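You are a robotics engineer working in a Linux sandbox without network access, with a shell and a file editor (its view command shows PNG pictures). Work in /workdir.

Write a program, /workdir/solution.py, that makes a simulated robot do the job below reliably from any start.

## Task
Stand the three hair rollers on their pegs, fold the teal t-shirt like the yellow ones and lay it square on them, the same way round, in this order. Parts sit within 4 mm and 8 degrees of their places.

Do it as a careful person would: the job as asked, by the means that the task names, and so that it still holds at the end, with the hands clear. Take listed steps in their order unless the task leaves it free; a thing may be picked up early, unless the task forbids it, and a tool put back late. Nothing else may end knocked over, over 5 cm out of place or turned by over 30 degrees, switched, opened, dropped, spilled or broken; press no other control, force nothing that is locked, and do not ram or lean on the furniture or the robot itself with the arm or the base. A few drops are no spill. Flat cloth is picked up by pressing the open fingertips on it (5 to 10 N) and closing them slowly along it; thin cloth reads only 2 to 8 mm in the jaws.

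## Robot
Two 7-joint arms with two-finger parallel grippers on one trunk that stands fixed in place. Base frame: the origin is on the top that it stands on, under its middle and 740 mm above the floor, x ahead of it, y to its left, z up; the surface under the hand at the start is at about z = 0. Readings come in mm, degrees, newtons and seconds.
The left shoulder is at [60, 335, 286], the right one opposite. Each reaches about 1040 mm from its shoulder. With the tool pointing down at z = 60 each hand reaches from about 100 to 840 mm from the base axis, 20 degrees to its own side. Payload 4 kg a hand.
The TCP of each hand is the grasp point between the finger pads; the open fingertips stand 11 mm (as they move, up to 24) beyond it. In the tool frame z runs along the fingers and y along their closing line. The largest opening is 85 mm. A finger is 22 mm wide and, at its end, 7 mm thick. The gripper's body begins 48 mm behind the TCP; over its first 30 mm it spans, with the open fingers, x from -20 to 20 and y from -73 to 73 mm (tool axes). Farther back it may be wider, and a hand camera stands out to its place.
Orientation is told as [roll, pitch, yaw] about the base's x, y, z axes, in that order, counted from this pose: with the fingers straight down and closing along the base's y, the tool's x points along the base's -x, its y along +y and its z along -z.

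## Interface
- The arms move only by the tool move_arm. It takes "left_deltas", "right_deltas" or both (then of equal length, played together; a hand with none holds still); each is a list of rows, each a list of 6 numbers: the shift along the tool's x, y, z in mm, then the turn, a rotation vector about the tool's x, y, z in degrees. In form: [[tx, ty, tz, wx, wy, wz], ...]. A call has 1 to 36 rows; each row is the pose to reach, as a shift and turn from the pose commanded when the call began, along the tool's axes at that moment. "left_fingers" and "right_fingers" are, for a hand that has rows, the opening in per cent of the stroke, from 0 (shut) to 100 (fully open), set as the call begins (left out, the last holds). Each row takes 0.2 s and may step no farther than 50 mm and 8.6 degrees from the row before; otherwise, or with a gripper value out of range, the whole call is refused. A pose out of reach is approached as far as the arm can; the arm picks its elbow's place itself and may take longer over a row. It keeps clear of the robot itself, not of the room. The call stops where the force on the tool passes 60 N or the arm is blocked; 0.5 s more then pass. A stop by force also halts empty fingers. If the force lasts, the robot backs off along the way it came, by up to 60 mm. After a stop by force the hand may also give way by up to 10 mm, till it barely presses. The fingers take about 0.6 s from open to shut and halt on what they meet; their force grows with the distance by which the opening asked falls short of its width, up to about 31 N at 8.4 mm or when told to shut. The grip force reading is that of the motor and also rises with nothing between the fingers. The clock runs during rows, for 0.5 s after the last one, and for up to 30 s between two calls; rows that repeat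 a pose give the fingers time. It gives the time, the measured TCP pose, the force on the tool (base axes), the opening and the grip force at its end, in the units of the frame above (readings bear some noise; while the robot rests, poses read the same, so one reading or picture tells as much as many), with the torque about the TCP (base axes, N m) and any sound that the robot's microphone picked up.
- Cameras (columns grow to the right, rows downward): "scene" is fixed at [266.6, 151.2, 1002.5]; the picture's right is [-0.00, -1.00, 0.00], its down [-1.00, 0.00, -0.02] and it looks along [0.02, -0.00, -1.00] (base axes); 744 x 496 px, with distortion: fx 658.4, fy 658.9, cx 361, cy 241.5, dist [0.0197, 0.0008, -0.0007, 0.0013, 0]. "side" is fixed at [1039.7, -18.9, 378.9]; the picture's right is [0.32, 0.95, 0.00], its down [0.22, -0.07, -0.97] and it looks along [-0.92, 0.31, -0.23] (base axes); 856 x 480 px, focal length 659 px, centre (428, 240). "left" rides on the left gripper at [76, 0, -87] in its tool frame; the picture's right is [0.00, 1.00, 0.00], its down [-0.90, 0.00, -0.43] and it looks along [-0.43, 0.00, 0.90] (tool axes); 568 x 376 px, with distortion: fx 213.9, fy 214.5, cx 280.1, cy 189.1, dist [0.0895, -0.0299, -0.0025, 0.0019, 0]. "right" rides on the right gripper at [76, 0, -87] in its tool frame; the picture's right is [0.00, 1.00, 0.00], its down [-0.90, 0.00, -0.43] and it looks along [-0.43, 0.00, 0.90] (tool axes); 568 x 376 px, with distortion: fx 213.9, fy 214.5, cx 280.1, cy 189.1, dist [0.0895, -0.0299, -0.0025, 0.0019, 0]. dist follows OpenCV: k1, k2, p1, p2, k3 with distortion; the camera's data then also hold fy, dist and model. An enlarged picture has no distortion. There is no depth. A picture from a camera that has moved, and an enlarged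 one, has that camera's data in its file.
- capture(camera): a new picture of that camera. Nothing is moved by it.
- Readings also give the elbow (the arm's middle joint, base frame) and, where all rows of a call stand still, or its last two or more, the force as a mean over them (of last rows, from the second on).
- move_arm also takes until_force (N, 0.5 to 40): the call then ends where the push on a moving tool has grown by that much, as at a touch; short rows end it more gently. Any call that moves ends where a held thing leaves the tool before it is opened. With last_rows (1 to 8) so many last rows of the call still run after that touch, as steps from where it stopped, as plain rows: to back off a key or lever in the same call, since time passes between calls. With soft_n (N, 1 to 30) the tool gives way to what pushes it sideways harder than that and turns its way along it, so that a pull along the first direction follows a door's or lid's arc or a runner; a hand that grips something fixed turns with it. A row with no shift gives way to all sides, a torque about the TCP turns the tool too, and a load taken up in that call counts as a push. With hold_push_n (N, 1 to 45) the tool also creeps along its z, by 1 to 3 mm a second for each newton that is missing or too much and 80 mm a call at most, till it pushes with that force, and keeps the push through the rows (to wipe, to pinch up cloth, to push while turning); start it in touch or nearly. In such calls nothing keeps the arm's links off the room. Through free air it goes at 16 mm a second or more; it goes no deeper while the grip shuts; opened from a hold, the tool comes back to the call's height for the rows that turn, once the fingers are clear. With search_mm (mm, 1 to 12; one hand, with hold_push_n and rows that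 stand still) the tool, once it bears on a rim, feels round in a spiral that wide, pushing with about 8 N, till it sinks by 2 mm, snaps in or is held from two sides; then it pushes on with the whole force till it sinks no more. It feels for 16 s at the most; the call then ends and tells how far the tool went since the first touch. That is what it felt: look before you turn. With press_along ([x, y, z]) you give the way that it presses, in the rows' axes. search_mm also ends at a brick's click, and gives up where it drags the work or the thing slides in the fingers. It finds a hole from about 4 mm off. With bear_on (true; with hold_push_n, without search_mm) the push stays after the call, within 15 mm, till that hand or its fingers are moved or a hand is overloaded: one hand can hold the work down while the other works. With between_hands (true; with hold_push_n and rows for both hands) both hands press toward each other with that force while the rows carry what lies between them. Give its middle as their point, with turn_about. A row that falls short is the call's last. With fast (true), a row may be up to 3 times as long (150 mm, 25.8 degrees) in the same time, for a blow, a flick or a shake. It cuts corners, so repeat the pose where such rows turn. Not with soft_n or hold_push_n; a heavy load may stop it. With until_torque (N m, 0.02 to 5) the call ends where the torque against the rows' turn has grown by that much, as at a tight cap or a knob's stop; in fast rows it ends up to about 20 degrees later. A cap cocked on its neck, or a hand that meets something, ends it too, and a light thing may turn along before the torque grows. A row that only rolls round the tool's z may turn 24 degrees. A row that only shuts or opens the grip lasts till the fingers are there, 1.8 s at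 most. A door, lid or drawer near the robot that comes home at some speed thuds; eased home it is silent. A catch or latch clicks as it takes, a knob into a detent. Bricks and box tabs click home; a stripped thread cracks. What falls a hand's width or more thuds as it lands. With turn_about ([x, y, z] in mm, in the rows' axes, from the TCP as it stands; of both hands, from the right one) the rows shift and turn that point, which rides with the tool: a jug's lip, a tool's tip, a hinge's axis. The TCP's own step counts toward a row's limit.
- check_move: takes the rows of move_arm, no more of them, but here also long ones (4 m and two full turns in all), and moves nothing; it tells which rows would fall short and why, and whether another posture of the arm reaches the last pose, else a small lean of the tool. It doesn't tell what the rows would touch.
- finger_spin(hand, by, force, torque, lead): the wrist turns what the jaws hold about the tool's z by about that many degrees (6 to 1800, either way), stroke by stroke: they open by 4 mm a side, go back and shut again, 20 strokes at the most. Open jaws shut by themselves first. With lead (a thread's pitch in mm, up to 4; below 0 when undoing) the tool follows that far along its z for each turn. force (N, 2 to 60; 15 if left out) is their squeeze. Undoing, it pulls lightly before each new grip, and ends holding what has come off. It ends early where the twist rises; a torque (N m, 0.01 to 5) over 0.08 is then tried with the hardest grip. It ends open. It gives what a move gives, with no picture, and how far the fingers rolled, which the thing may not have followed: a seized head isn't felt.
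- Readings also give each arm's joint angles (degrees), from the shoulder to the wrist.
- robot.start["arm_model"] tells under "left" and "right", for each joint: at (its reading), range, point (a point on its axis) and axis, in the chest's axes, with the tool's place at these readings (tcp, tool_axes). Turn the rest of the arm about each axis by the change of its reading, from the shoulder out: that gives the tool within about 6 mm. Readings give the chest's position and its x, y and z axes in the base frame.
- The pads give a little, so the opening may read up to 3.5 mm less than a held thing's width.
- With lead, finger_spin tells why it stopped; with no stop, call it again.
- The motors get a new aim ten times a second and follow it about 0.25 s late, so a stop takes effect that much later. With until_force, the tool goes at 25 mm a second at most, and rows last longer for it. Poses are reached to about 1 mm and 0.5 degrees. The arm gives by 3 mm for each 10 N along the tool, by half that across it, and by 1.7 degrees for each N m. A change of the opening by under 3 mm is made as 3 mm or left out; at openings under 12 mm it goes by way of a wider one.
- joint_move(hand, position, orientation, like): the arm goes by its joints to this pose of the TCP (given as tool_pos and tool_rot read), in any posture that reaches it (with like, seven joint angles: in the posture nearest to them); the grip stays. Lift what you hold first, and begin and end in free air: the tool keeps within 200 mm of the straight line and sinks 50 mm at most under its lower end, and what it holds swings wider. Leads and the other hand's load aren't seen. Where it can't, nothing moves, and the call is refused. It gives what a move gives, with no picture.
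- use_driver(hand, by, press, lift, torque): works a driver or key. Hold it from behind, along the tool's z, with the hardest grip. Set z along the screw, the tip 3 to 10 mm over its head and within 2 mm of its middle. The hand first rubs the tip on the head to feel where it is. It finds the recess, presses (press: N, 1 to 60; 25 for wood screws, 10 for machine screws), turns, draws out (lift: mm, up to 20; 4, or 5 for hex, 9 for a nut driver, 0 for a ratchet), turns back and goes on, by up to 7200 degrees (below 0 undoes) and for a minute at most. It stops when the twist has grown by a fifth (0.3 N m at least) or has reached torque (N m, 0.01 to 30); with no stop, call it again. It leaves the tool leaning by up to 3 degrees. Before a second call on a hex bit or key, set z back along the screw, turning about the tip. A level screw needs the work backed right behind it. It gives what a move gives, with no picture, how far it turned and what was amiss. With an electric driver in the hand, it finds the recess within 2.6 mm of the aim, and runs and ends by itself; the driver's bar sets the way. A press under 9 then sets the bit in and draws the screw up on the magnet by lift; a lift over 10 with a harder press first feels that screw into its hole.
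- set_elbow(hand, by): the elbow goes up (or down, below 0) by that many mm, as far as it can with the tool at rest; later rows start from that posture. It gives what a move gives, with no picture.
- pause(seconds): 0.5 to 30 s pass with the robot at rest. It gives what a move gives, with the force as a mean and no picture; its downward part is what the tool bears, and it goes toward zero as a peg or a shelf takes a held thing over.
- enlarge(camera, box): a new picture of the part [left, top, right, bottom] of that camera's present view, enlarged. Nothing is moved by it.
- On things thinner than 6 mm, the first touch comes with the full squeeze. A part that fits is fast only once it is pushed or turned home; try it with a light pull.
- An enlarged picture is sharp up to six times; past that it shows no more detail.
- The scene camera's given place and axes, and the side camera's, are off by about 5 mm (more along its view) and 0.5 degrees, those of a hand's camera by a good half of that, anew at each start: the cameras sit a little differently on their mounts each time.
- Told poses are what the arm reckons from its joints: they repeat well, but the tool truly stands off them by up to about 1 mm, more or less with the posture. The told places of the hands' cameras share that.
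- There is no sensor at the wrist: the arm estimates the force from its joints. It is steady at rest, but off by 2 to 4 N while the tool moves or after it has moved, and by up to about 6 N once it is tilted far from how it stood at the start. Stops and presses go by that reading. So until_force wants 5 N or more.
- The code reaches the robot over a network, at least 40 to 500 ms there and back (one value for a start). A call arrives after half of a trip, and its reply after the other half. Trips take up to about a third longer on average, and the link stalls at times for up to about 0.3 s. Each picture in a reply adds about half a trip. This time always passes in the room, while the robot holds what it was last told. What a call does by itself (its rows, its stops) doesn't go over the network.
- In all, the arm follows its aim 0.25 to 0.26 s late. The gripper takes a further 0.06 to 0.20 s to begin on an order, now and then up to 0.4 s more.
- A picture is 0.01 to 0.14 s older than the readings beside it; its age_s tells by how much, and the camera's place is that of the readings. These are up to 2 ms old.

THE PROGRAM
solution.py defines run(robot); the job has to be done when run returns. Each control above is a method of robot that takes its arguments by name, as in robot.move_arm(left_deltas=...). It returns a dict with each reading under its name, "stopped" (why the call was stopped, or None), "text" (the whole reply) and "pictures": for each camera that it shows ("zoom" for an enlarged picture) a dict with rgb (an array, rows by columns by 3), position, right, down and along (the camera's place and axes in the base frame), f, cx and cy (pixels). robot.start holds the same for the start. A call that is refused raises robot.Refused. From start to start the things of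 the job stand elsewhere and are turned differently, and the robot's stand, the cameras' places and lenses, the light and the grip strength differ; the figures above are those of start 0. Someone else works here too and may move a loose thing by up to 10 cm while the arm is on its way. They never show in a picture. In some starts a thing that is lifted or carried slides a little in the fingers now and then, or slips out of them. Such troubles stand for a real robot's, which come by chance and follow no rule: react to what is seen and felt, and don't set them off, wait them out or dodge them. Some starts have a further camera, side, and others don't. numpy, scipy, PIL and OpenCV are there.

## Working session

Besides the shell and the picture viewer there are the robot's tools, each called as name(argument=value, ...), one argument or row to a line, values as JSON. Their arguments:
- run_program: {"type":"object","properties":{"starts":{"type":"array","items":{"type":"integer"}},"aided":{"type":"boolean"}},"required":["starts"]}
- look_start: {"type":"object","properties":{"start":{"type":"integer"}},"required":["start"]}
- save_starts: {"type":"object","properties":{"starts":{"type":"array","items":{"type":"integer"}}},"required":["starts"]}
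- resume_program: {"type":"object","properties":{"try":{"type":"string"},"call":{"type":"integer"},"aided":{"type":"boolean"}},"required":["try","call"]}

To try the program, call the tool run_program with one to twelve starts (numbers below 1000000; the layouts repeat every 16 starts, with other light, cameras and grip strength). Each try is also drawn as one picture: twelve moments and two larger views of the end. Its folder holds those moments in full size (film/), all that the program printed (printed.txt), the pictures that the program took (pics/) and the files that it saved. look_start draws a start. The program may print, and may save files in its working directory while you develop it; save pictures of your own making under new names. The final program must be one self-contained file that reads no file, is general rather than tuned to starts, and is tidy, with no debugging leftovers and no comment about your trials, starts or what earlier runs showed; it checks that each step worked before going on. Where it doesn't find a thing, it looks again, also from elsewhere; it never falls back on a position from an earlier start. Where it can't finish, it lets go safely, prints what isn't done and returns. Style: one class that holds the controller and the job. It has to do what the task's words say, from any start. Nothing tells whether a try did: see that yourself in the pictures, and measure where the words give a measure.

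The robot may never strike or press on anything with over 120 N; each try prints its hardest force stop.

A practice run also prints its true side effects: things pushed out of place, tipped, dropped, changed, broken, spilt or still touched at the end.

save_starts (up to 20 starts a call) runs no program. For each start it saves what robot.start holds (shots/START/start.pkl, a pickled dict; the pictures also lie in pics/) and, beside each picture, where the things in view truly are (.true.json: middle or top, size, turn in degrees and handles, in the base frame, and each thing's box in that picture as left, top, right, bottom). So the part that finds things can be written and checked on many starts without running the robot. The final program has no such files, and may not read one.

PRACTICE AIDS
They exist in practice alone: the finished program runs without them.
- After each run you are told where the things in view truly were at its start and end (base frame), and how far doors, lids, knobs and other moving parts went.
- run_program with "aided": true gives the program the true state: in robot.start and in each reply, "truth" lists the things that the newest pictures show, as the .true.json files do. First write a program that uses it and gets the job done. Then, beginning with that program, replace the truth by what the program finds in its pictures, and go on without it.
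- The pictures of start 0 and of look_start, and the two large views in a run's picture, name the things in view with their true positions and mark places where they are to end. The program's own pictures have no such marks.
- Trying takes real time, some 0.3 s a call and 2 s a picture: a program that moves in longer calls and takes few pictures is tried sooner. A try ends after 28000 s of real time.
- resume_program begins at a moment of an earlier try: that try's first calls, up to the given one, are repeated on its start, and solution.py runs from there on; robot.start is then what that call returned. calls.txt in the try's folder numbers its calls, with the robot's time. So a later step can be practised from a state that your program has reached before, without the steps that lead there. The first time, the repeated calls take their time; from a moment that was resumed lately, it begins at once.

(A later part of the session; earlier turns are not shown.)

```bash
cd /workdir; cat dev/core.py dev/rollers.py
```

```text
import itertools

import cv2
import numpy as np
from scipy import ndimage, optimize
from scipy.spatial.transform import Rotation

HANDS = ("left", "right")
OTHER = {"left": "right", "right": "left"}
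SIDE = {"left": 1, "right": -1}
DOWN = np.diag([-1.0, 1.0, -1.0])
UP = np.array([0, 0, 1.0, 0, 0, 0])
CELL = 2.0
MAP_X, MAP_Y = np.arange(-100, 820, CELL), np.arange(-520, 800, CELL)
CAMERA_OUT = 76.0
BOARD, SEAT, PEG_TOP, PEG_PITCH = 8.0, 28.0, 67.5, 54.0
ROLLER_LENGTH, GRIP_HEIGHT = 62.0, 44.0
FOLD, PILE_TOP, PILE_SIZE = 89.0, 49.0, (212.0, 238.0)
LAST_REFOLD, LAST_ROUND = 800.0, 1200.0
PARK = {"left": [450, 490, 400], "right": [360, -300, 380]}
POSTURE = {"left": [0, 17, -46, 75, 12, 93, -41], "right": [20, 8, 5, 88, 0, 98, -15]}
GRID = np.stack(np.meshgrid(MAP_X, MAP_Y, indexing="ij"), -1)


def unit(v):
    return np.asarray(v, float) / max(np.linalg.norm(v), 1e-9)


def heading(v):
    return float(np.degrees(np.arctan2(v[1], v[0])))


def along(degrees):
    return np.array([np.cos(np.radians(degrees)), np.sin(np.radians(degrees))])


def dist(a, b):
    return float(np.linalg.norm(np.subtract(a, b)))


def tool_axes(pose):
    """A pose is [x, y, z, lean towards x, lean towards y, yaw], in mm and degrees."""
    lean = Rotation.from_rotvec([pose[4], -pose[3], 0], degrees=True)
    return (lean * Rotation.from_euler("z", pose[5], degrees=True)).as_matrix() @ DOWN


def drawn_back(pose, by):
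    return pose - by * np.r_[tool_axes(pose)[:, 2], 0, 0, 0]


def project(picture, points):
    """Pixels of points of the base frame; far outside the picture where they are out of view."""
    rel = np.asarray(points, float) - picture["position"]
    depth = rel @ picture["along"]
    x, y = (rel @ picture[k] / np.maximum(depth, 1.0) for k in ("right", "down"))
    r2 = x * x + y * y
    if "dist" in picture:
        k1, k2, p1, p2, k3 = picture["dist"]
        gain = 1 + r2 * (k1 + r2 * (k2 + r2 * k3))
        x, y = (x * gain + 2 * p1 * x * y + p2 * (r2 + 2 * x * x),
                y * gain + 2 * p2 * x * y + p1 * (r2 + 2 * y * y))
    pixels = np.stack([picture["f"] * x + picture["cx"], picture.get("fy", picture["f"]) * y + picture["cy"]], -1)
    pixels[(depth < 1) | (r2 > 2.3)] = -1e4
    return pixels


def top_view(picture, z=0.0, grid=GRID, hand=True):
    """The picture as seen from straight above on the level z, and where it shows that level."""
    points = np.dstack([grid, np.broadcast_to(z, grid.shape[:2])])
    pixels = project(picture, points).astype(np.float32)
    rows, columns = picture["rgb"].shape[:2]
    seen = (pixels.min(-1) > 1) & (pixels[..., 0] < columns - 2) & (pixels[..., 1] < rows - 2)
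    if hand:
        rel = points - picture["position"]
        depth = np.maximum(rel @ picture["along"], 1.0)
        aside = np.abs(rel @ picture["right"] / depth)
        seen &= rel @ picture["down"] / depth < np.interp(aside, [0.27, 0.3, 0.55, 1.55], [0.5, 0.07, 0.07, 0.57])
    return cv2.remap(picture["rgb"], pixels[..., 0], pixels[..., 1], cv2.INTER_LINEAR), seen


def chroma(rgb, blur=1.0):
    """log(red / green) and log(blue / green)."""
    logs = np.log(cv2.GaussianBlur(rgb.astype(np.float32), (0, 0), blur) + 2)
    return logs[..., [0, 2]] - logs[..., [1]]


def largest(mask):
    labels, count = ndimage.label(mask)
    return labels == 1 + np.bincount(labels.ravel())[1:].argmax() if count else mask


def place(frame, u, v):
    """A frame is [x, y, heading]; v runs along its heading, u to the left of that."""
    return frame[:2] + np.multiply.outer(u, along(frame[2] + 90)) + np.multiply.outer(v, along(frame[2]))


def frame_through(point, u, v, turn):
    """The frame with this heading in which the point lies at u, v."""
    return np.r_[point - place(np.array([0, 0, turn]), u, v), turn]


def local(frame, points):
    rel = np.asarray(points)[..., :2] - frame[:2]
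    return rel @ along(frame[2] + 90), rel @ along(frame[2])


def cell(point):
    i = np.rint((np.asarray(point)[..., 0] - MAP_X[0]) / CELL).astype(int)
    j = np.rint((np.asarray(point)[..., 1] - MAP_Y[0]) / CELL).astype(int)
    return np.clip(i, 0, len(MAP_X) - 1), np.clip(j, 0, len(MAP_Y) - 1)


def trace(corners):
    """Points along the line through the corners, 6 mm apart."""
    run = np.r_[0, np.cumsum(np.linalg.norm(np.diff(corners, axis=0), axis=1))]
    return np.stack([np.interp(np.arange(0, run[-1], 6), run, values) for values in np.transpose(corners)], -1)


# Parts of the flat shirt's outline; u counts from its middle line, v from its hem.
COLLAR = trace([(72, 452), (54, 470), (30, 456), (-30, 456), (-54, 470), (-72, 452)])
SHOULDER = np.vstack([trace([(218, 263), (268, 355), (160, 413), (72, 452)]), COLLAR])
HEM = trace([(19, 0), (168, 0), (169, 120)])


class Job:
    def __init__(self, robot):
        self.robot = robot
        self.reply = robot.start
        chest = np.array(robot.start["chest position"])
        self.shoulder, self.pose, self.wood, self.camera_shift = {}, {}, {}, {}
        self.stand, self.holding = [], set()
        self.bench, self.shift, self.pile, self.left_turn, self.last_look, self.shirt = None, None, None, 0.0, None, None
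        for hand in HANDS:
            points = np.array(robot.start["arm_model"][hand]["point"])
            self.shoulder[hand] = chest + [points[0][0], points[0][1], points[1][2]]
            self.adopt_measured(hand)

    def adopt_measured(self, hand):
        turn = Rotation.from_euler("xyz", self.reply[hand + "_tool_rot"], degrees=True).as_matrix()
        lean = -unit(turn[:2, 2]) * np.degrees(np.arccos(np.clip(turn[2, 2], -1, 1)))
        upright = Rotation.from_rotvec([lean[1], -lean[0], 0], degrees=True).as_matrix().T @ turn
        yaw = heading(upright[:, 0])
        point = self.reply[hand + "_tool_pos"]
        wound = self.outward_yaw(hand, point) - SIDE[hand] * self.reply[hand + "_joint angles"][6]
        self.pose[hand] = np.r_[point, lean, yaw + 360 * round((wound - yaw) / 360)]

    def outward_yaw(self, hand, point):
        """The yaw that leaves the wrist untwisted at this point."""
        return heading(np.subtract(point[:2], self.shoulder[hand][:2])) - 180

    def easy_lean(self, hand, point):
        """The least lean along the arm that keeps the elbow bent, and in front of the shoulder."""
        rel = np.asarray(point, float) - self.shoulder[hand]
        leans = np.arange(-60, 71, 1.0)
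        out = np.hypot(*rel[:2]) - 310 * np.sin(np.radians(leans))
        up = rel[2] + 310 * np.cos(np.radians(leans))
        span = np.clip(np.hypot(out, up), 110, 733)
        upper = 90 - np.degrees(np.arctan2(up, out) + np.arccos((421 ** 2 + span ** 2 - 314 ** 2) / (2 * 421 * span)))
        cost = np.abs(leans) + 3 * (np.maximum(np.hypot(out, up) - 695, 0) + np.maximum(275 - span, 0) + np.maximum(up - 570, 0))
        fore = np.degrees(np.arctan2(out - 421 * np.sin(np.radians(upper)), up - 421 * np.cos(np.radians(upper))))
        cost += 2 * np.maximum(6 - upper, 0) + 6 * np.maximum(180 - leans - fore - 100, 0)
        other = self.shoulder[OTHER[hand]][:2] - point[:2]
        return leans[cost.argmin()] * unit(rel[:2]) + np.interp(np.linalg.norm(other), [120, 220], [22, 0]) * unit(other)

    def at(self, hand, point, yaw=None, tilt=(0.0, 0.0)):
        lean = tilt + self.easy_lean(hand, point - 5.2 * np.r_[tilt, 0])
        return np.r_[point, lean, self.pose[hand][5] if yaw is None else yaw]

    def level(self, hand, point, yaw, want=0.0):
        """The pose at the point with both fingertips equally high, with the wanted lean as far as the arm's reach allows."""
        leans = np.arange(-40.0, 41.0)
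        wrists = point + 310 * np.c_[np.outer(np.sin(np.radians(leans)), -along(yaw)), np.cos(np.radians(leans))]
        span = np.linalg.norm(wrists - self.shoulder[hand], axis=1)
        return np.r_[point, leans[np.argmin(np.abs(leans - want) + np.abs(span - np.clip(span, 262, 700)))] * along(yaw), yaw]

    def near_yaw(self, hand, point, yaw, want=None):
        """Of the two yaws that are the same to the jaws, one that the wrist reaches at this point."""
        want = self.pose[hand][5] if want is None else want
        middle = heading(np.subtract(point[:2], self.shoulder[hand][:2])) - 170
        options = yaw + 180 * np.arange(-4, 5)
        return float(min(options, key=lambda y: abs(y - want) + 8 * max(abs(y - middle) - 115, 0)))

    def move(self, ways, step=48.0, turn=8.0, rest=0, jaws=None, **options):
        """Lead the hands through their lists of poses, in step with each other."""
        ways = {hand: np.atleast_2d(way) for hand, way in ways.items()}
        paths = {hand: [self.pose[hand]] for hand in ways}
        for k in range(max(map(len, ways.values()))):
            legs = {hand: way[min(k, len(way) - 1)] - paths[hand][-1] for hand, way in ways.items()}
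            count = int(np.ceil(max(max(np.linalg.norm(d[:3]) / step, np.linalg.norm(d[3:]) / turn, 0.1)
                                    for d in legs.values())))
            for hand, leg in legs.items():
                paths[hand] += [paths[hand][-1] + leg * i / count for i in range(1, count + 1)]
        paths = {hand: path[1:] + path[-1:] * rest for hand, path in paths.items()}
        if step > 49 or turn > 8.5:
            options["fast"] = True
        for hand, opening in (jaws or {}).items():
            options[hand + "_fingers"] = float(np.clip(opening / 0.85, 0, 100))
        for first in range(0, len(paths[hand]), 36):
            for hand, path in paths.items():
                now, axes = self.pose[hand], tool_axes(self.pose[hand])
                options[hand + "_deltas"] = [
                    [*map(float, axes.T @ (pose - now)[:3]),
                     *map(float, Rotation.from_matrix(axes.T @ tool_axes(pose)).as_rotvec(degrees=True))]
                    for pose in path[first:first + 36]]
                self.pose[hand] = path[first:first + 36][-1]
            self.reply = self.robot.move_arm(**options)
            if self.reply["stopped"] or "out of reach" in self.reply["text"]:
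                for hand in paths:
                    self.adopt_measured(hand)
                return False
        return True

    def line(self, hand, points, yaw=None, start=None):
        """Poses along straight legs through the points, each with its easy lean."""
        now = self.pose[hand] if start is None else start
        yaw = now[5] if yaw is None else yaw
        way = np.vstack([now[:3], points])
        way = np.vstack([np.linspace(a, b, 3)[1:] for a, b in zip(way, way[1:])])
        return [self.at(hand, p, y) for p, y in zip(way, np.linspace(now[5], yaw, len(way) + 1)[1:])]

    def capture(self, camera):
        picture = dict(self.robot.capture(camera=camera)["pictures"][camera], camera=camera)
        if camera in self.camera_shift:
            picture["position"] = picture["position"] + tool_axes(self.pose[camera]) @ self.camera_shift[camera]
        if camera not in self.wood:
            rgb, seen = top_view(picture, hand=camera in HANDS)
            tint = chroma(rgb)[seen & (np.abs(GRID[..., 0] - 300) < 220) & (np.abs(GRID[..., 1] - 100) < 550)]
            counts, red, blue = np.histogram2d(*tint.T, bins=60, range=[[-0.2, 0.8], [-1.0, 0.0]])
            i, j = np.unravel_index(ndimage.gaussian_filter(counts, 1.5).argmax(), counts.shape)
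            self.wood[camera] = np.array([red[i:i + 2].mean(), blue[j:j + 2].mean()])
        return picture

    def mask(self, picture, colour, z=0.0):
        """Where the picture shows this colour, on the map of the level z. Colours count from that of the table."""
        rgb, seen = top_view(picture, z, hand=picture["camera"] in HANDS)
        red, blue = np.moveaxis(chroma(rgb) - self.wood[picture["camera"]], -1, 0)
        light = rgb[..., 1] / np.median(np.r_[rgb[..., 1][seen & (np.hypot(red, blue) < 0.08)], 128])
        mask = {"teal": red < -0.42,
                "pink": (red > 0.35) & (blue > 0.35),
                "yellow": (blue < -0.3) & (red > -0.1),
                "brown": (red > 0.12) & (blue > -0.15) & (blue < 0.4) & (light < 0.5),
                "table": (np.abs(red) < 0.15) & (np.abs(blue) < 0.13)}[colour]
        return ndimage.binary_closing(ndimage.binary_opening(mask & seen), iterations=2)

    def blobs(self, mask, least, most):
        """The middles of the blobs with an area between these bounds, the largest first."""
        labels, count = ndimage.label(mask)
        areas = np.bincount(labels.ravel(), minlength=count + 1)[1:] * CELL ** 2
        return [GRID[labels == k + 1].mean(0) for k in np.argsort(-areas) if least < areas[k] < most]

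    def views(self):
        """Pictures of the table from one place after another."""
        yield self.capture("scene")
        for x, y, yaw in ((430, 300, -180), (430, -200, -180), (400, 120, -120), (280, -200, -180), (280, 220, -180)):
            hand = self.nearer_hand([x, y])
            self.travel(hand, [x, y, 420], yaw)
            yield self.capture(hand)

    def nearer_hand(self, point):
        return min(HANDS, key=lambda hand: dist(point, self.shoulder[hand][:2]))

    def travel(self, hand, point, yaw):
        """Go through free air: up first, down last. Turning the hand swings the elbow out, so long turns go by the parking pose."""
        if dist(self.pose[OTHER[hand]][:2], point[:2]) < 340:
            self.park(OTHER[hand])
        if abs(yaw - self.pose[hand][5]) > 230:
            self.park(hand)
        now = self.pose[hand]
        way = [[*now[:2], min(point[2], now[2] + 120)]] if point[2] > now[2] + 60 else []
        done = self.move({hand: self.line(hand, way + [point], yaw)}, step=100, turn=20, rest=1)
        if abs(self.elbow_inwards(hand)) > 80:
            self.reply = self.robot.set_elbow(hand=hand, by=150)
        return done

    def elbow_inwards(self, hand):
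        """How far the elbow has swung to the robot's middle from the line between shoulder and hand."""
        elbow = self.reply[hand + "_elbow"][:2] - self.shoulder[hand][:2]
        return SIDE[hand] * elbow @ along(self.outward_yaw(hand, self.pose[hand]) + 90)

    def park(self, hand):
        """Take the empty hand out of the way, with the arm in its usual posture."""
        if self.pose[hand][2] < 240:
            self.move({hand: self.line(hand, [self.above(hand, 250)])})
        try:
            self.reply = self.robot.joint_move(hand=hand, position=PARK[hand], orientation=[0, 0, 180], like=POSTURE[hand])
            self.adopt_measured(hand)
        except self.robot.Refused:
            self.move({hand: self.line(hand, [PARK[hand]], -180)})

    def reset_postures(self):
        """Park an arm that has turned over at its shoulder or has its elbow far aside."""
        for hand in HANDS:
            if self.reply[hand + "_joint angles"][1] < 0 or not -125 < self.elbow_inwards(hand) < 70:
                self.park(hand)

    def above(self, hand, z):
        """The hand's place, raised to this height if it is lower."""
        return [*self.pose[hand][:2], max(self.pose[hand][2], z)]

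    def let_go(self, hands, opening, rise):
        self.move({h: self.pose[h] for h in hands}, rest=2, jaws={h: opening for h in hands})
        self.move({h: self.pose[h] + [0, 0, rise, 0, 0, 0] for h in hands}, step=40)

    def note(self, *a):
        pass

    def see_shirt(self, camera):
        picture = self.capture(camera)
        mask = ndimage.binary_fill_holes(largest(self.mask(picture, "teal", 4.0)))
        self.show(top_view(picture, 4.0)[0], mask)
        return mask

    def show(self, *a, **k):
        pass


    # ---- hair rollers

    def circles(self, picture, middle, z, peg=False):
        """The rollers' bores, or the pegs' tops, that lie on the level z round about middle."""
        steps = np.arange(-260.0, 260.0)
        grid = middle + np.stack(np.meshgrid(steps, steps, indexing="ij"), -1)
        rgb, seen = top_view(picture, z, grid, hand=False)
        rgb = cv2.GaussianBlur(rgb.astype(np.float32), (0, 0), 0.8)
        level = np.log(rgb[..., 1] + 6) if peg else np.log(np.maximum(rgb[..., 0] - rgb[..., 1], 0) + 6)
        inside, outside = (7.0, 11.5) if peg else (12.5, 7.5)

        def ring(image, radius):
            return np.array([cv2.warpAffine(image, np.c_[np.eye(2), radius * along(a)], image.shape,
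                                            flags=cv2.INTER_LINEAR | cv2.WARP_INVERSE_MAP) for a in range(0, 360, 24)])
        edges = np.sort(ring(level, inside) - ring(level, outside), 0)
        score = edges[2] + edges.mean(0)
        if not peg:
            score += 0.5 * (ring(level, 13.5) - ring(level, 17.5)).mean(0)
        pink = np.median(ring(chroma(rgb, 0.5)[..., 0].copy(), inside), 0) - self.wood[picture["camera"]][0] > 0.3
        good = (edges[2] > (0.3 if peg else 0.1)) & (pink != peg) & ndimage.minimum_filter(seen, 21, mode="constant")
        found = []
        for i, j in np.argwhere(good & (score == ndimage.maximum_filter(score, 21))):
            near = np.s_[i - 4:i + 5, j - 4:j + 5]
            weight = np.maximum(score[near] - 0.75 * score[i, j], 1e-9)
            found.append(np.tensordot(weight, grid[near], 2) / weight.sum())
        return found

    def facing(self, hand, point):
        """The yaw with which the hand's camera looks outwards over the point."""
        return heading(point - self.shoulder[hand][:2]) - 30

    def look_down(self, hand, point, height, turn=0.0):
        """A picture with the hand's camera right over the point."""
        yaw = self.facing(hand, point) + turn
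        self.travel(hand, [*(point + CAMERA_OUT * along(yaw)), height], yaw)
        return self.capture(hand)

    def see_stand(self, picture, near):
        """The stand's three places as (xy, has a roller), or nothing; and the bare pegs in view."""
        pegs = self.circles(picture, near, PEG_TOP, peg=True)
        sites = [(p, False) for p in pegs] + [(p, True) for p in self.circles(picture, near, SEAT + ROLLER_LENGTH)]

        def misfit(three):
            a, b, c = (site[0] for site in three)
            return abs(dist(a, c) - 2 * PEG_PITCH) + 2 * dist((a + c) / 2, b)
        stand = min(itertools.permutations(sites, 3), key=misfit, default=())
        self.note("stand", stand, stand and misfit(stand))
        return list(stand) if stand and misfit(stand) < 12 else [], [p for p in pegs if dist(p, near) < 160]

    def find_stand(self):
        """Look at the stand from above: where it was last, then at each dark brown block in view."""
        def hints():
            if self.stand:
                yield self.stand[1][0]
            for picture in self.views():
                yield from self.blobs(self.mask(picture, "brown", SEAT), 3000, 20000)[:2]
        for hint in hints():
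            for _ in range(2):
                hand = self.nearer_hand(hint)
                picture = self.look_down(hand, hint, 270)
                stand, pegs = self.see_stand(picture, hint)
                if stand:
                    self.stand = stand
                    return hand, picture
                if not pegs:
                    break
                hint = np.mean(pegs, 0)
        raise RuntimeError("the roller stand was not found")

    def loose_pink(self, picture):
        """Pink blobs, less the rollers that are on the stand."""
        pink = self.mask(picture, "pink", 35.0)
        eye = np.asarray(picture["position"])
        for place, taken in self.stand:
            for z in np.arange(SEAT, SEAT + ROLLER_LENGTH + 1, 15.5) if taken else ():
                spot = eye[:2] + (place - eye[:2]) * (eye[2] - 35) / (eye[2] - z)
                pink &= np.linalg.norm(GRID - spot, axis=-1) > 28
        return self.blobs(pink, 350, 9000)

    def standing_rollers(self, picture, near):
        seated = [project(picture, [[*p, SEAT + ROLLER_LENGTH]]) for p, taken in self.stand if taken]
        return [p for p in self.circles(picture, near, BOARD + ROLLER_LENGTH)
                if all(dist(project(picture, [[*p, BOARD + ROLLER_LENGTH]]), q) > 14 for q in seated)]

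    def calibrate(self, hand, roller):
        """The roller seems to move as the hand turns round it, by as much as the camera sits off its told place."""
        first = tool_axes(self.pose[hand])[:2, :2]
        again = self.standing_rollers(self.look_down(hand, roller, 165, -130), roller)
        shift = min((p - roller for p in again), key=np.linalg.norm, default=None)
        if shift is not None and np.linalg.norm(shift) < 22:
            self.camera_shift[hand] = np.r_[np.linalg.solve(first - tool_axes(self.pose[hand])[:2, :2], shift), 0]
            self.note("camera", self.camera_shift[hand])

    def upright(self, point, yaw, lean):
        """A pose that leans about the jaws' closing line only, towards the side of the hand's camera."""
        return np.r_[point, -lean * along(yaw), yaw]

    def inward_lean(self, hand, point, yaw):
        """The least such lean with which the elbow bends far enough for a point close to the shoulder."""
        rel = np.asarray(point, float) - self.shoulder[hand]
        leans = np.radians(np.arange(0, 41))
        span = np.linalg.norm(rel + 310 * np.c_[np.outer(np.sin(leans), along(yaw)), np.cos(leans)], axis=1)
        return float(np.argmax(np.r_[span[:-1] > 260, True]))

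    def has_roller(self, hand):
        return 24 < self.reply[hand + "_grip_width"] < 34

    def take_roller(self, hand, roller, peg):
        """Grip the standing roller near this place; gives the pose that it was gripped in, or None."""
        for attempt in range(4):
            loose = self.standing_rollers(self.look_down(hand, roller, 165), roller)
            self.note("loose", loose)
            if not loose:
                return None
            before, roller = roller, min(loose, key=lambda p: dist(p, roller))
            if dist(before, roller) < 25:
                if hand in self.camera_shift or attempt > 1:
                    break
                self.calibrate(hand, roller)
        others = [p for p in loose if p is not roller] + [p for p, _ in self.stand]
        yaw, grip = self.facing(hand, roller), BOARD + GRIP_HEIGHT

        def crowding(turn):
            pads = [roller + side * 36 * along(yaw + turn + 90) for side in (-1, 1)]
            return abs(turn) / 20 + sum(max(48 - dist(p, q), 0) for p in others for q in pads)
        yaw += min(range(-90, 21, 10), key=crowding)
        lean = max(self.inward_lean(hand, [*peg, SEAT + GRIP_HEIGHT], self.facing(hand, peg)),
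                   self.inward_lean(hand, [*roller, grip], yaw))
        self.move({hand: [self.upright([*roller, z], yaw, lean) for z in (135, 100)]}, step=70, turn=16, rest=1, jaws={hand: 50})
        home = self.upright([*roller, grip], yaw, lean)
        if self.move({hand: home}, step=16, rest=1):
            self.move({hand: home}, rest=3, jaws={hand: 21})
            if self.has_roller(hand):
                self.move({hand: home + 110 * UP}, step=40)
                return home
        self.let_go([hand], 50, 90)
        return None

    def seat_roller(self, hand, peg, lean):
        """Carry the held roller to the bare peg, look at that once more, and push the roller down over it; gives whether it went on."""
        def on_peg():
            return self.reply[hand + "_tool_pos"][2] - GRIP_HEIGHT < PEG_TOP - 18

        for _ in range(3):
            yaw = self.facing(hand, peg)
            if not self.move({hand: self.at(hand, [*(peg + CAMERA_OUT * along(yaw)), 175], yaw)}, step=40, rest=1):
                return False
            pegs = self.circles(self.capture(hand), peg, PEG_TOP, peg=True)
            self.note("pegs", pegs)
            before, peg = peg, min(pegs, key=lambda p: dist(p, peg), default=peg)
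            if dist(before, peg) < 25:
                break
        if not self.has_roller(hand) or not self.move({hand: [self.upright([*peg, GRIP_HEIGHT + z], yaw, lean) for z in (118, 82)]}, step=30, rest=1):
            return False
        self.move({hand: self.upright([*peg, GRIP_HEIGHT + SEAT - 4], yaw, lean)}, step=10, until_force=7)
        self.note("depth", self.reply[hand + "_tool_pos"][2] - GRIP_HEIGHT)
        if not on_peg():
            self.move({hand: self.pose[hand]}, rest=2, hold_push_n=10, search_mm=7,
                      press_along=[float(v) for v in -tool_axes(self.pose[hand])[2]])
            self.adopt_measured(hand)
            self.note("depth after search", self.reply[hand + "_tool_pos"][2] - GRIP_HEIGHT)
        return on_peg()

    def set_roller_down(self, hand, pose):
        self.move({hand: [np.r_[self.above(hand, 165), self.pose[hand][3:]], pose + 110 * UP, pose + 25 * UP]}, step=40)
        self.move({hand: pose - 6 * UP}, step=8, until_force=6)

    def do_rollers(self):
        for _ in range(12):
            hand, picture = self.find_stand()
            bare = [p for p, taken in self.stand if not taken]
            if not bare:
                return
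            peg = min(bare, key=lambda p: dist(p, self.shoulder[hand][:2]))
            hints = self.standing_rollers(picture, peg) or next(
                filter(None, map(self.loose_pink, itertools.chain([picture], self.views()))), None)
            if not hints:
                raise RuntimeError("a hair roller was not found")
            roller = min(hints, key=lambda p: dist(p, peg))
            home = self.take_roller(hand, roller, peg)
            if home is None:
                continue
            if not self.seat_roller(hand, peg, np.hypot(*home[3:5])) and self.has_roller(hand):
                self.set_roller_down(hand, home)
            self.let_go([hand], 46, 80)
        raise RuntimeError("not all hair rollers are on their pegs")
```

```bash
cd /workdir; cat dev/cloth.py
```

```text
    # ---- cloth: basic moves

    def left_yaw(self, towards):
        """The yaw with which the cloth leaves the left hand untwisted on this heading."""
        return towards - self.left_turn

    def lead(self, ways, yaws=None, speed=80.0, **options):
        """Lead the hands through their lists of points, in step with each other; the cloth has to stay in those that hold it."""
        count = max(map(len, ways.values()))
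        lines = {h: self.line(h, list(way) + [way[-1]] * (count - len(way)), (yaws or {}).get(h)) for h, way in ways.items()}
        done = self.move(lines, step=speed, turn=max(8.0, speed / 5), **options)
        if not all(map(self.holds, self.holding)):
            raise RuntimeError("the shirt slipped out")
        return done

    def holds(self, hand, least=0.6):
        return least < self.reply[hand + "_grip_width"] < 30

    def pinch(self, grips, z=0.0, splay=0.0):
        """Pinch up the cloth that lies on the level z; grips gives for each hand the place, the yaw and the opening."""
        down, ways = {}, {}
        for hand, (point, yaw, _) in grips.items():
            down[hand] = pose = self.level(hand, [*point, z], yaw, -splay * SIDE[hand])
            lean = np.radians(pose[3:5])
            pose[:3] += [*(-13 * lean), 23 * np.cos(np.hypot(*lean)) + 11 * np.sin(np.hypot(*lean))]
            over = drawn_back(pose, 110)
            ways[hand] = [self.line(hand, [over[:3]], yaw)[0], over, pose + 26 * UP]
        if not self.move(ways, step=110, turn=22, jaws={h: grip[2] for h, grip in grips.items()}):
            raise RuntimeError("the hands did not get to the shirt")
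        self.move(down, step=13)
        self.move({h: [self.pose[h] + k * UP for k in (1.2, 2.4, 3.6)] for h in grips}, jaws={h: 0 for h in grips})
        self.holding |= set(grips)
        if all(self.holds(h, 2.2) for h in grips):
            return True
        self.release(grips, 60, 70)
        return False

    def release(self, hands, opening=50.0, rise=0.0):
        """Open the jaws and draw back along the fingers."""
        self.holding -= set(hands)
        self.move({h: [drawn_back(self.pose[h], k) for k in (0.5, 1, 2 + rise / 4, 2 + rise)] for h in hands},
                  step=100, jaws={h: opening for h in hands})

    def is_clear(self, points):
        """Whether these places are on the table and off the pile, the roller board and the robot's feet."""
        first, last = self.stand[0][0], self.stand[2][0]
        pile, board = np.abs(local(self.pile, points)), np.abs(local(np.r_[self.stand[1][0], heading(last - first)], points))
        feet = np.min([np.linalg.norm(points - self.shoulder[hand][:2], axis=-1) for hand in HANDS], axis=0)
        return (((points > [95, -380]) & (points < [535 + self.shift[0], 600])).all(-1) & (feet > 140)
                & ((pile[0] > 135) | (pile[1] > 155)) & ((board[0] > 95) | (board[1] > 260)))

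    def tip(self, mask, direction, inset=16.0):
        """A place just inside the cloth's farthest tip in this direction, and the heading that leads inwards from it."""
        points = GRID[mask & self.is_clear(GRID)]
        if len(points) < 300:
            raise RuntimeError("the shirt is not in view")
        reach = points @ direction
        end = points[(reach > reach.max() - 4) & (np.linalg.norm(points - points[reach.argmax()], axis=1) < 20)].mean(0)
        inward = unit(points[np.linalg.norm(points - end, axis=1) < 50].mean(0) - end)
        return end + inset * inward, heading(inward)

    def look_from(self, hand, view):
        """The shirt's outline as the hand's camera shows it from this point."""
        if dist(self.pose[hand][:3], view) > 10:
            self.lead({hand: [self.above(hand, 220), view]}, {hand: -180}, 110, rest=1, jaws={hand: 85})
        return self.see_shirt(hand)

    def pinch_tip(self, hand, point, inward, z=0.0):
        yaw = self.near_yaw(hand, point, inward, self.outward_yaw(hand, point))
        if hand == "left":
            self.left_turn = round(inward - yaw) % 360
        return self.pinch({hand: (point, yaw, 38)}, z)

    def put_down(self):
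        """Lower what the hands still hold onto the middle of the bench and let it go."""
        self.holding = set(filter(self.holds, self.holding))
        low = [h for h in HANDS if h not in self.holding and self.pose[h][2] < 250]
        if low:
            self.release(low, 60, 90)
        if len(self.holding) == 2:
            self.move({h: self.line(h, [self.above(h, 300), [430, y, 420]], -180) for h, y in zip(HANDS, (280, 20))})
            self.release(["left"], 85)
        for hand in list(self.holding):
            other = OTHER[hand]
            self.move({other: self.line(other, [self.above(other, 330), PARK[other]], -180)})
            self.move({hand: self.line(hand, [self.above(hand, 300), [470, 60, 600], self.work(0, 260, 110)], -180)})
            self.release([hand], 85, 90)

    # ---- cloth: unfolding

    def hang_and_pass(self, hand, aside=0.0):
        """Let the shirt hang from the hand, draw its low end over the table and take that with the other hand."""
        other, left = OTHER[hand], hand == "left"
        start, end = np.array([[465.0, -60.0], [490.0, 455.0]] if left else [[490.0, 280.0], [155.0, -10.0]])
        height, view = (695, [420, 10, 340]) if left else (670, [430, 250, 340])
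        yaws = [self.left_yaw(-95) if left else self.outward_yaw(hand, p) for p in (start, end)]
        self.lead({hand: [self.above(hand, 250), [*start, height]], other: [self.above(other, 330), PARK[other]]},
                  {hand: yaws[0], other: -180}, jaws={other: 85})
        top = self.pose[hand]
        self.move({hand: [top - 70 * UP, top, top, top - 70 * UP, top]}, step=140, turn=25, rest=2)
        if not self.lead({hand: [[*(start + s * (end - start)), z] for s, z in ((0.08, 590), (0.7, 330), (1, 310))],
                          other: [PARK[other], PARK[other], view]}, {hand: yaws[1]}, 55):
            raise RuntimeError("the arms were in each other's way")
        for inset in (16, 22, 30):
            point, inward = self.tip(self.look_from(other, view), along(heading(start - end) + aside), inset)
            if dist(point, end) < 175:
                raise RuntimeError("the shirt hangs in a bunch")
            if self.pinch_tip(other, point, inward):
                return
        raise RuntimeError("the tip of the shirt was missed")

    def span(self):
        return dist(self.pose["left"][:3], self.pose["right"][:3])

    def keep_in(self, hand):
        """Bring the hands near each other and leave the shirt to this one."""
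        self.lead({"left": [[450, 320, 400]], "right": [[420, 30, 400]]}, {"right": -160})
        self.release([OTHER[hand]], 70)

    def stretch(self):
        """Hold the shirt up taut in front of the robot; gives how far apart the hands are then."""
        half, middle = min(220, self.span() / 2), [480, 150, 470] + 0.8 * self.shift
        self.lead({h: [self.above(h, 220), middle + [0, SIDE[h] * half, 0]] for h in HANDS}, {"left": self.left_yaw(-90), "right": -150})
        self.lead({h: [middle + [0, SIDE[h] * 280, 0]] for h in HANDS}, speed=2.5, until_force=6)
        self.note("span", self.span())
        return self.span()

    def draw_out(self):
        """Draw the stretched shirt onto the table, free the right hand and look.

        Gives the outline, the frame of the sleeve that trails, and on which side of the shirt that is: 1 for the side
        that the left hand holds at the hem, -1 if the left hand holds a sleeve, 0 if no sleeve is plain to see.
        """
        half = self.span() / 2 - 6
        ways = {"left": [[500, 150 + half, 400], [350, 345, 230], [220, 280, 125]],
                "right": [[500, 150 - half, 400], [350, -150, 230], [185, -175, 130]]}
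        self.lead({h: way + self.shift for h, way in ways.items()}, speed=45)
        self.release(["right"], 70)
        self.lead({"left": [[220, 262, 190] + self.shift], "right": [self.above("right", 230)]})
        mask = self.look_from("right", [440, 70, 380] + 0.8 * self.shift)
        end, _ = self.tip(mask, along(0), 0)
        frame, gap = self.fit_edge(mask, frame_through(end, 268, 355, -42), SHOULDER[:-4])
        _, mirrored_gap = self.fit_edge(mask, frame_through(end, -268, 355, 42), SHOULDER[:-4] * [-1, 1])
        self.note("trailing", gap, mirrored_gap)
        plain = min(gap, mirrored_gap) < 7.5 and abs(mirrored_gap - gap) > 2.5
        return mask, frame, np.sign(mirrored_gap - gap) if plain else 0

    def pick_up(self):
        """Take the shirt by a tip that lies on the bare table, or off the pile."""
        for mask in itertools.chain([self.shirt], (largest(self.mask(picture, "teal", 4.0)) for picture in self.views())):
            if mask[cell(self.pile[:2])]:
                hand = self.nearer_hand(self.pile[:2])
                self.park(OTHER[hand])
                shoulder = place(self.pile, 55, -70)
                return (self.pinch_tip(hand, shoulder, self.pile[2], PILE_TOP + 16)
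                        or self.pinch_tip(hand, self.pile[:2], self.pile[2], PILE_TOP + 4))
            points = GRID[mask & self.is_clear(GRID)]
            if len(points) > 600:
                break
        else:
            raise RuntimeError("the teal shirt was not found")
        middle = GRID[mask].mean(0)
        end = max(points, key=lambda point: dist(point, middle))
        hand = "left" if end[0] < 200 and end[1] > 60 or end[1] > 330 else "right"
        self.lead({OTHER[hand]: [PARK[OTHER[hand]]]}, {OTHER[hand]: -180}, 110)
        for inset in (20, 30, 50):
            if self.pinch_tip(hand, *self.tip(mask, unit(end - middle), inset)):
                return True
            mask = self.look_from(hand, [max(middle[0] - 40, 250), middle[1], 380])
        return False

    def unfold(self):
        """Go from grip to grip until the left hand has a hem corner and the right one the shoulder of that side; then lay the shirt open.

        The lowest tip of the hanging shirt leads to two opposite corners; what trails from those tells which they are.
        """
        by_corners = False
        for aside in (0, 0, 0, 30, -30, 0, 30, -30):
            if "left" not in self.holding:
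                self.hang_and_pass("right", aside)
                if not by_corners:
                    self.keep_in("left")
            passed_back = "right" not in self.holding
            if passed_back:
                self.hang_and_pass("left", aside)
            by_corners = self.stretch() > 500
            if not by_corners:
                self.keep_in("right" if passed_back else "left")
                continue
            mask, frame, side = self.draw_out()
            if side == 1:
                shoulder = self.border(mask, place(frame, 114, 380), along(frame[2])) - 22 * along(frame[2])
                if self.pinch({"right": (shoulder, frame[2], 38)}):
                    self.lead({"left": [[240, 280, 300] + self.shift, [430, 300, 430] + self.shift / 2],
                               "right": [self.above("right", 200), [340, -10, 430] + self.shift / 2]},
                              {"left": self.left_yaw(-110), "right": -110}, 60)
                    return self.turn_over(self.hold_up(402), 40)
            elif (side or passed_back) and self.pinch_tip("right", *self.tip(mask, along(-25))):
                self.release(["left"], 70)
        raise RuntimeError("the shirt's corners were not found")
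```

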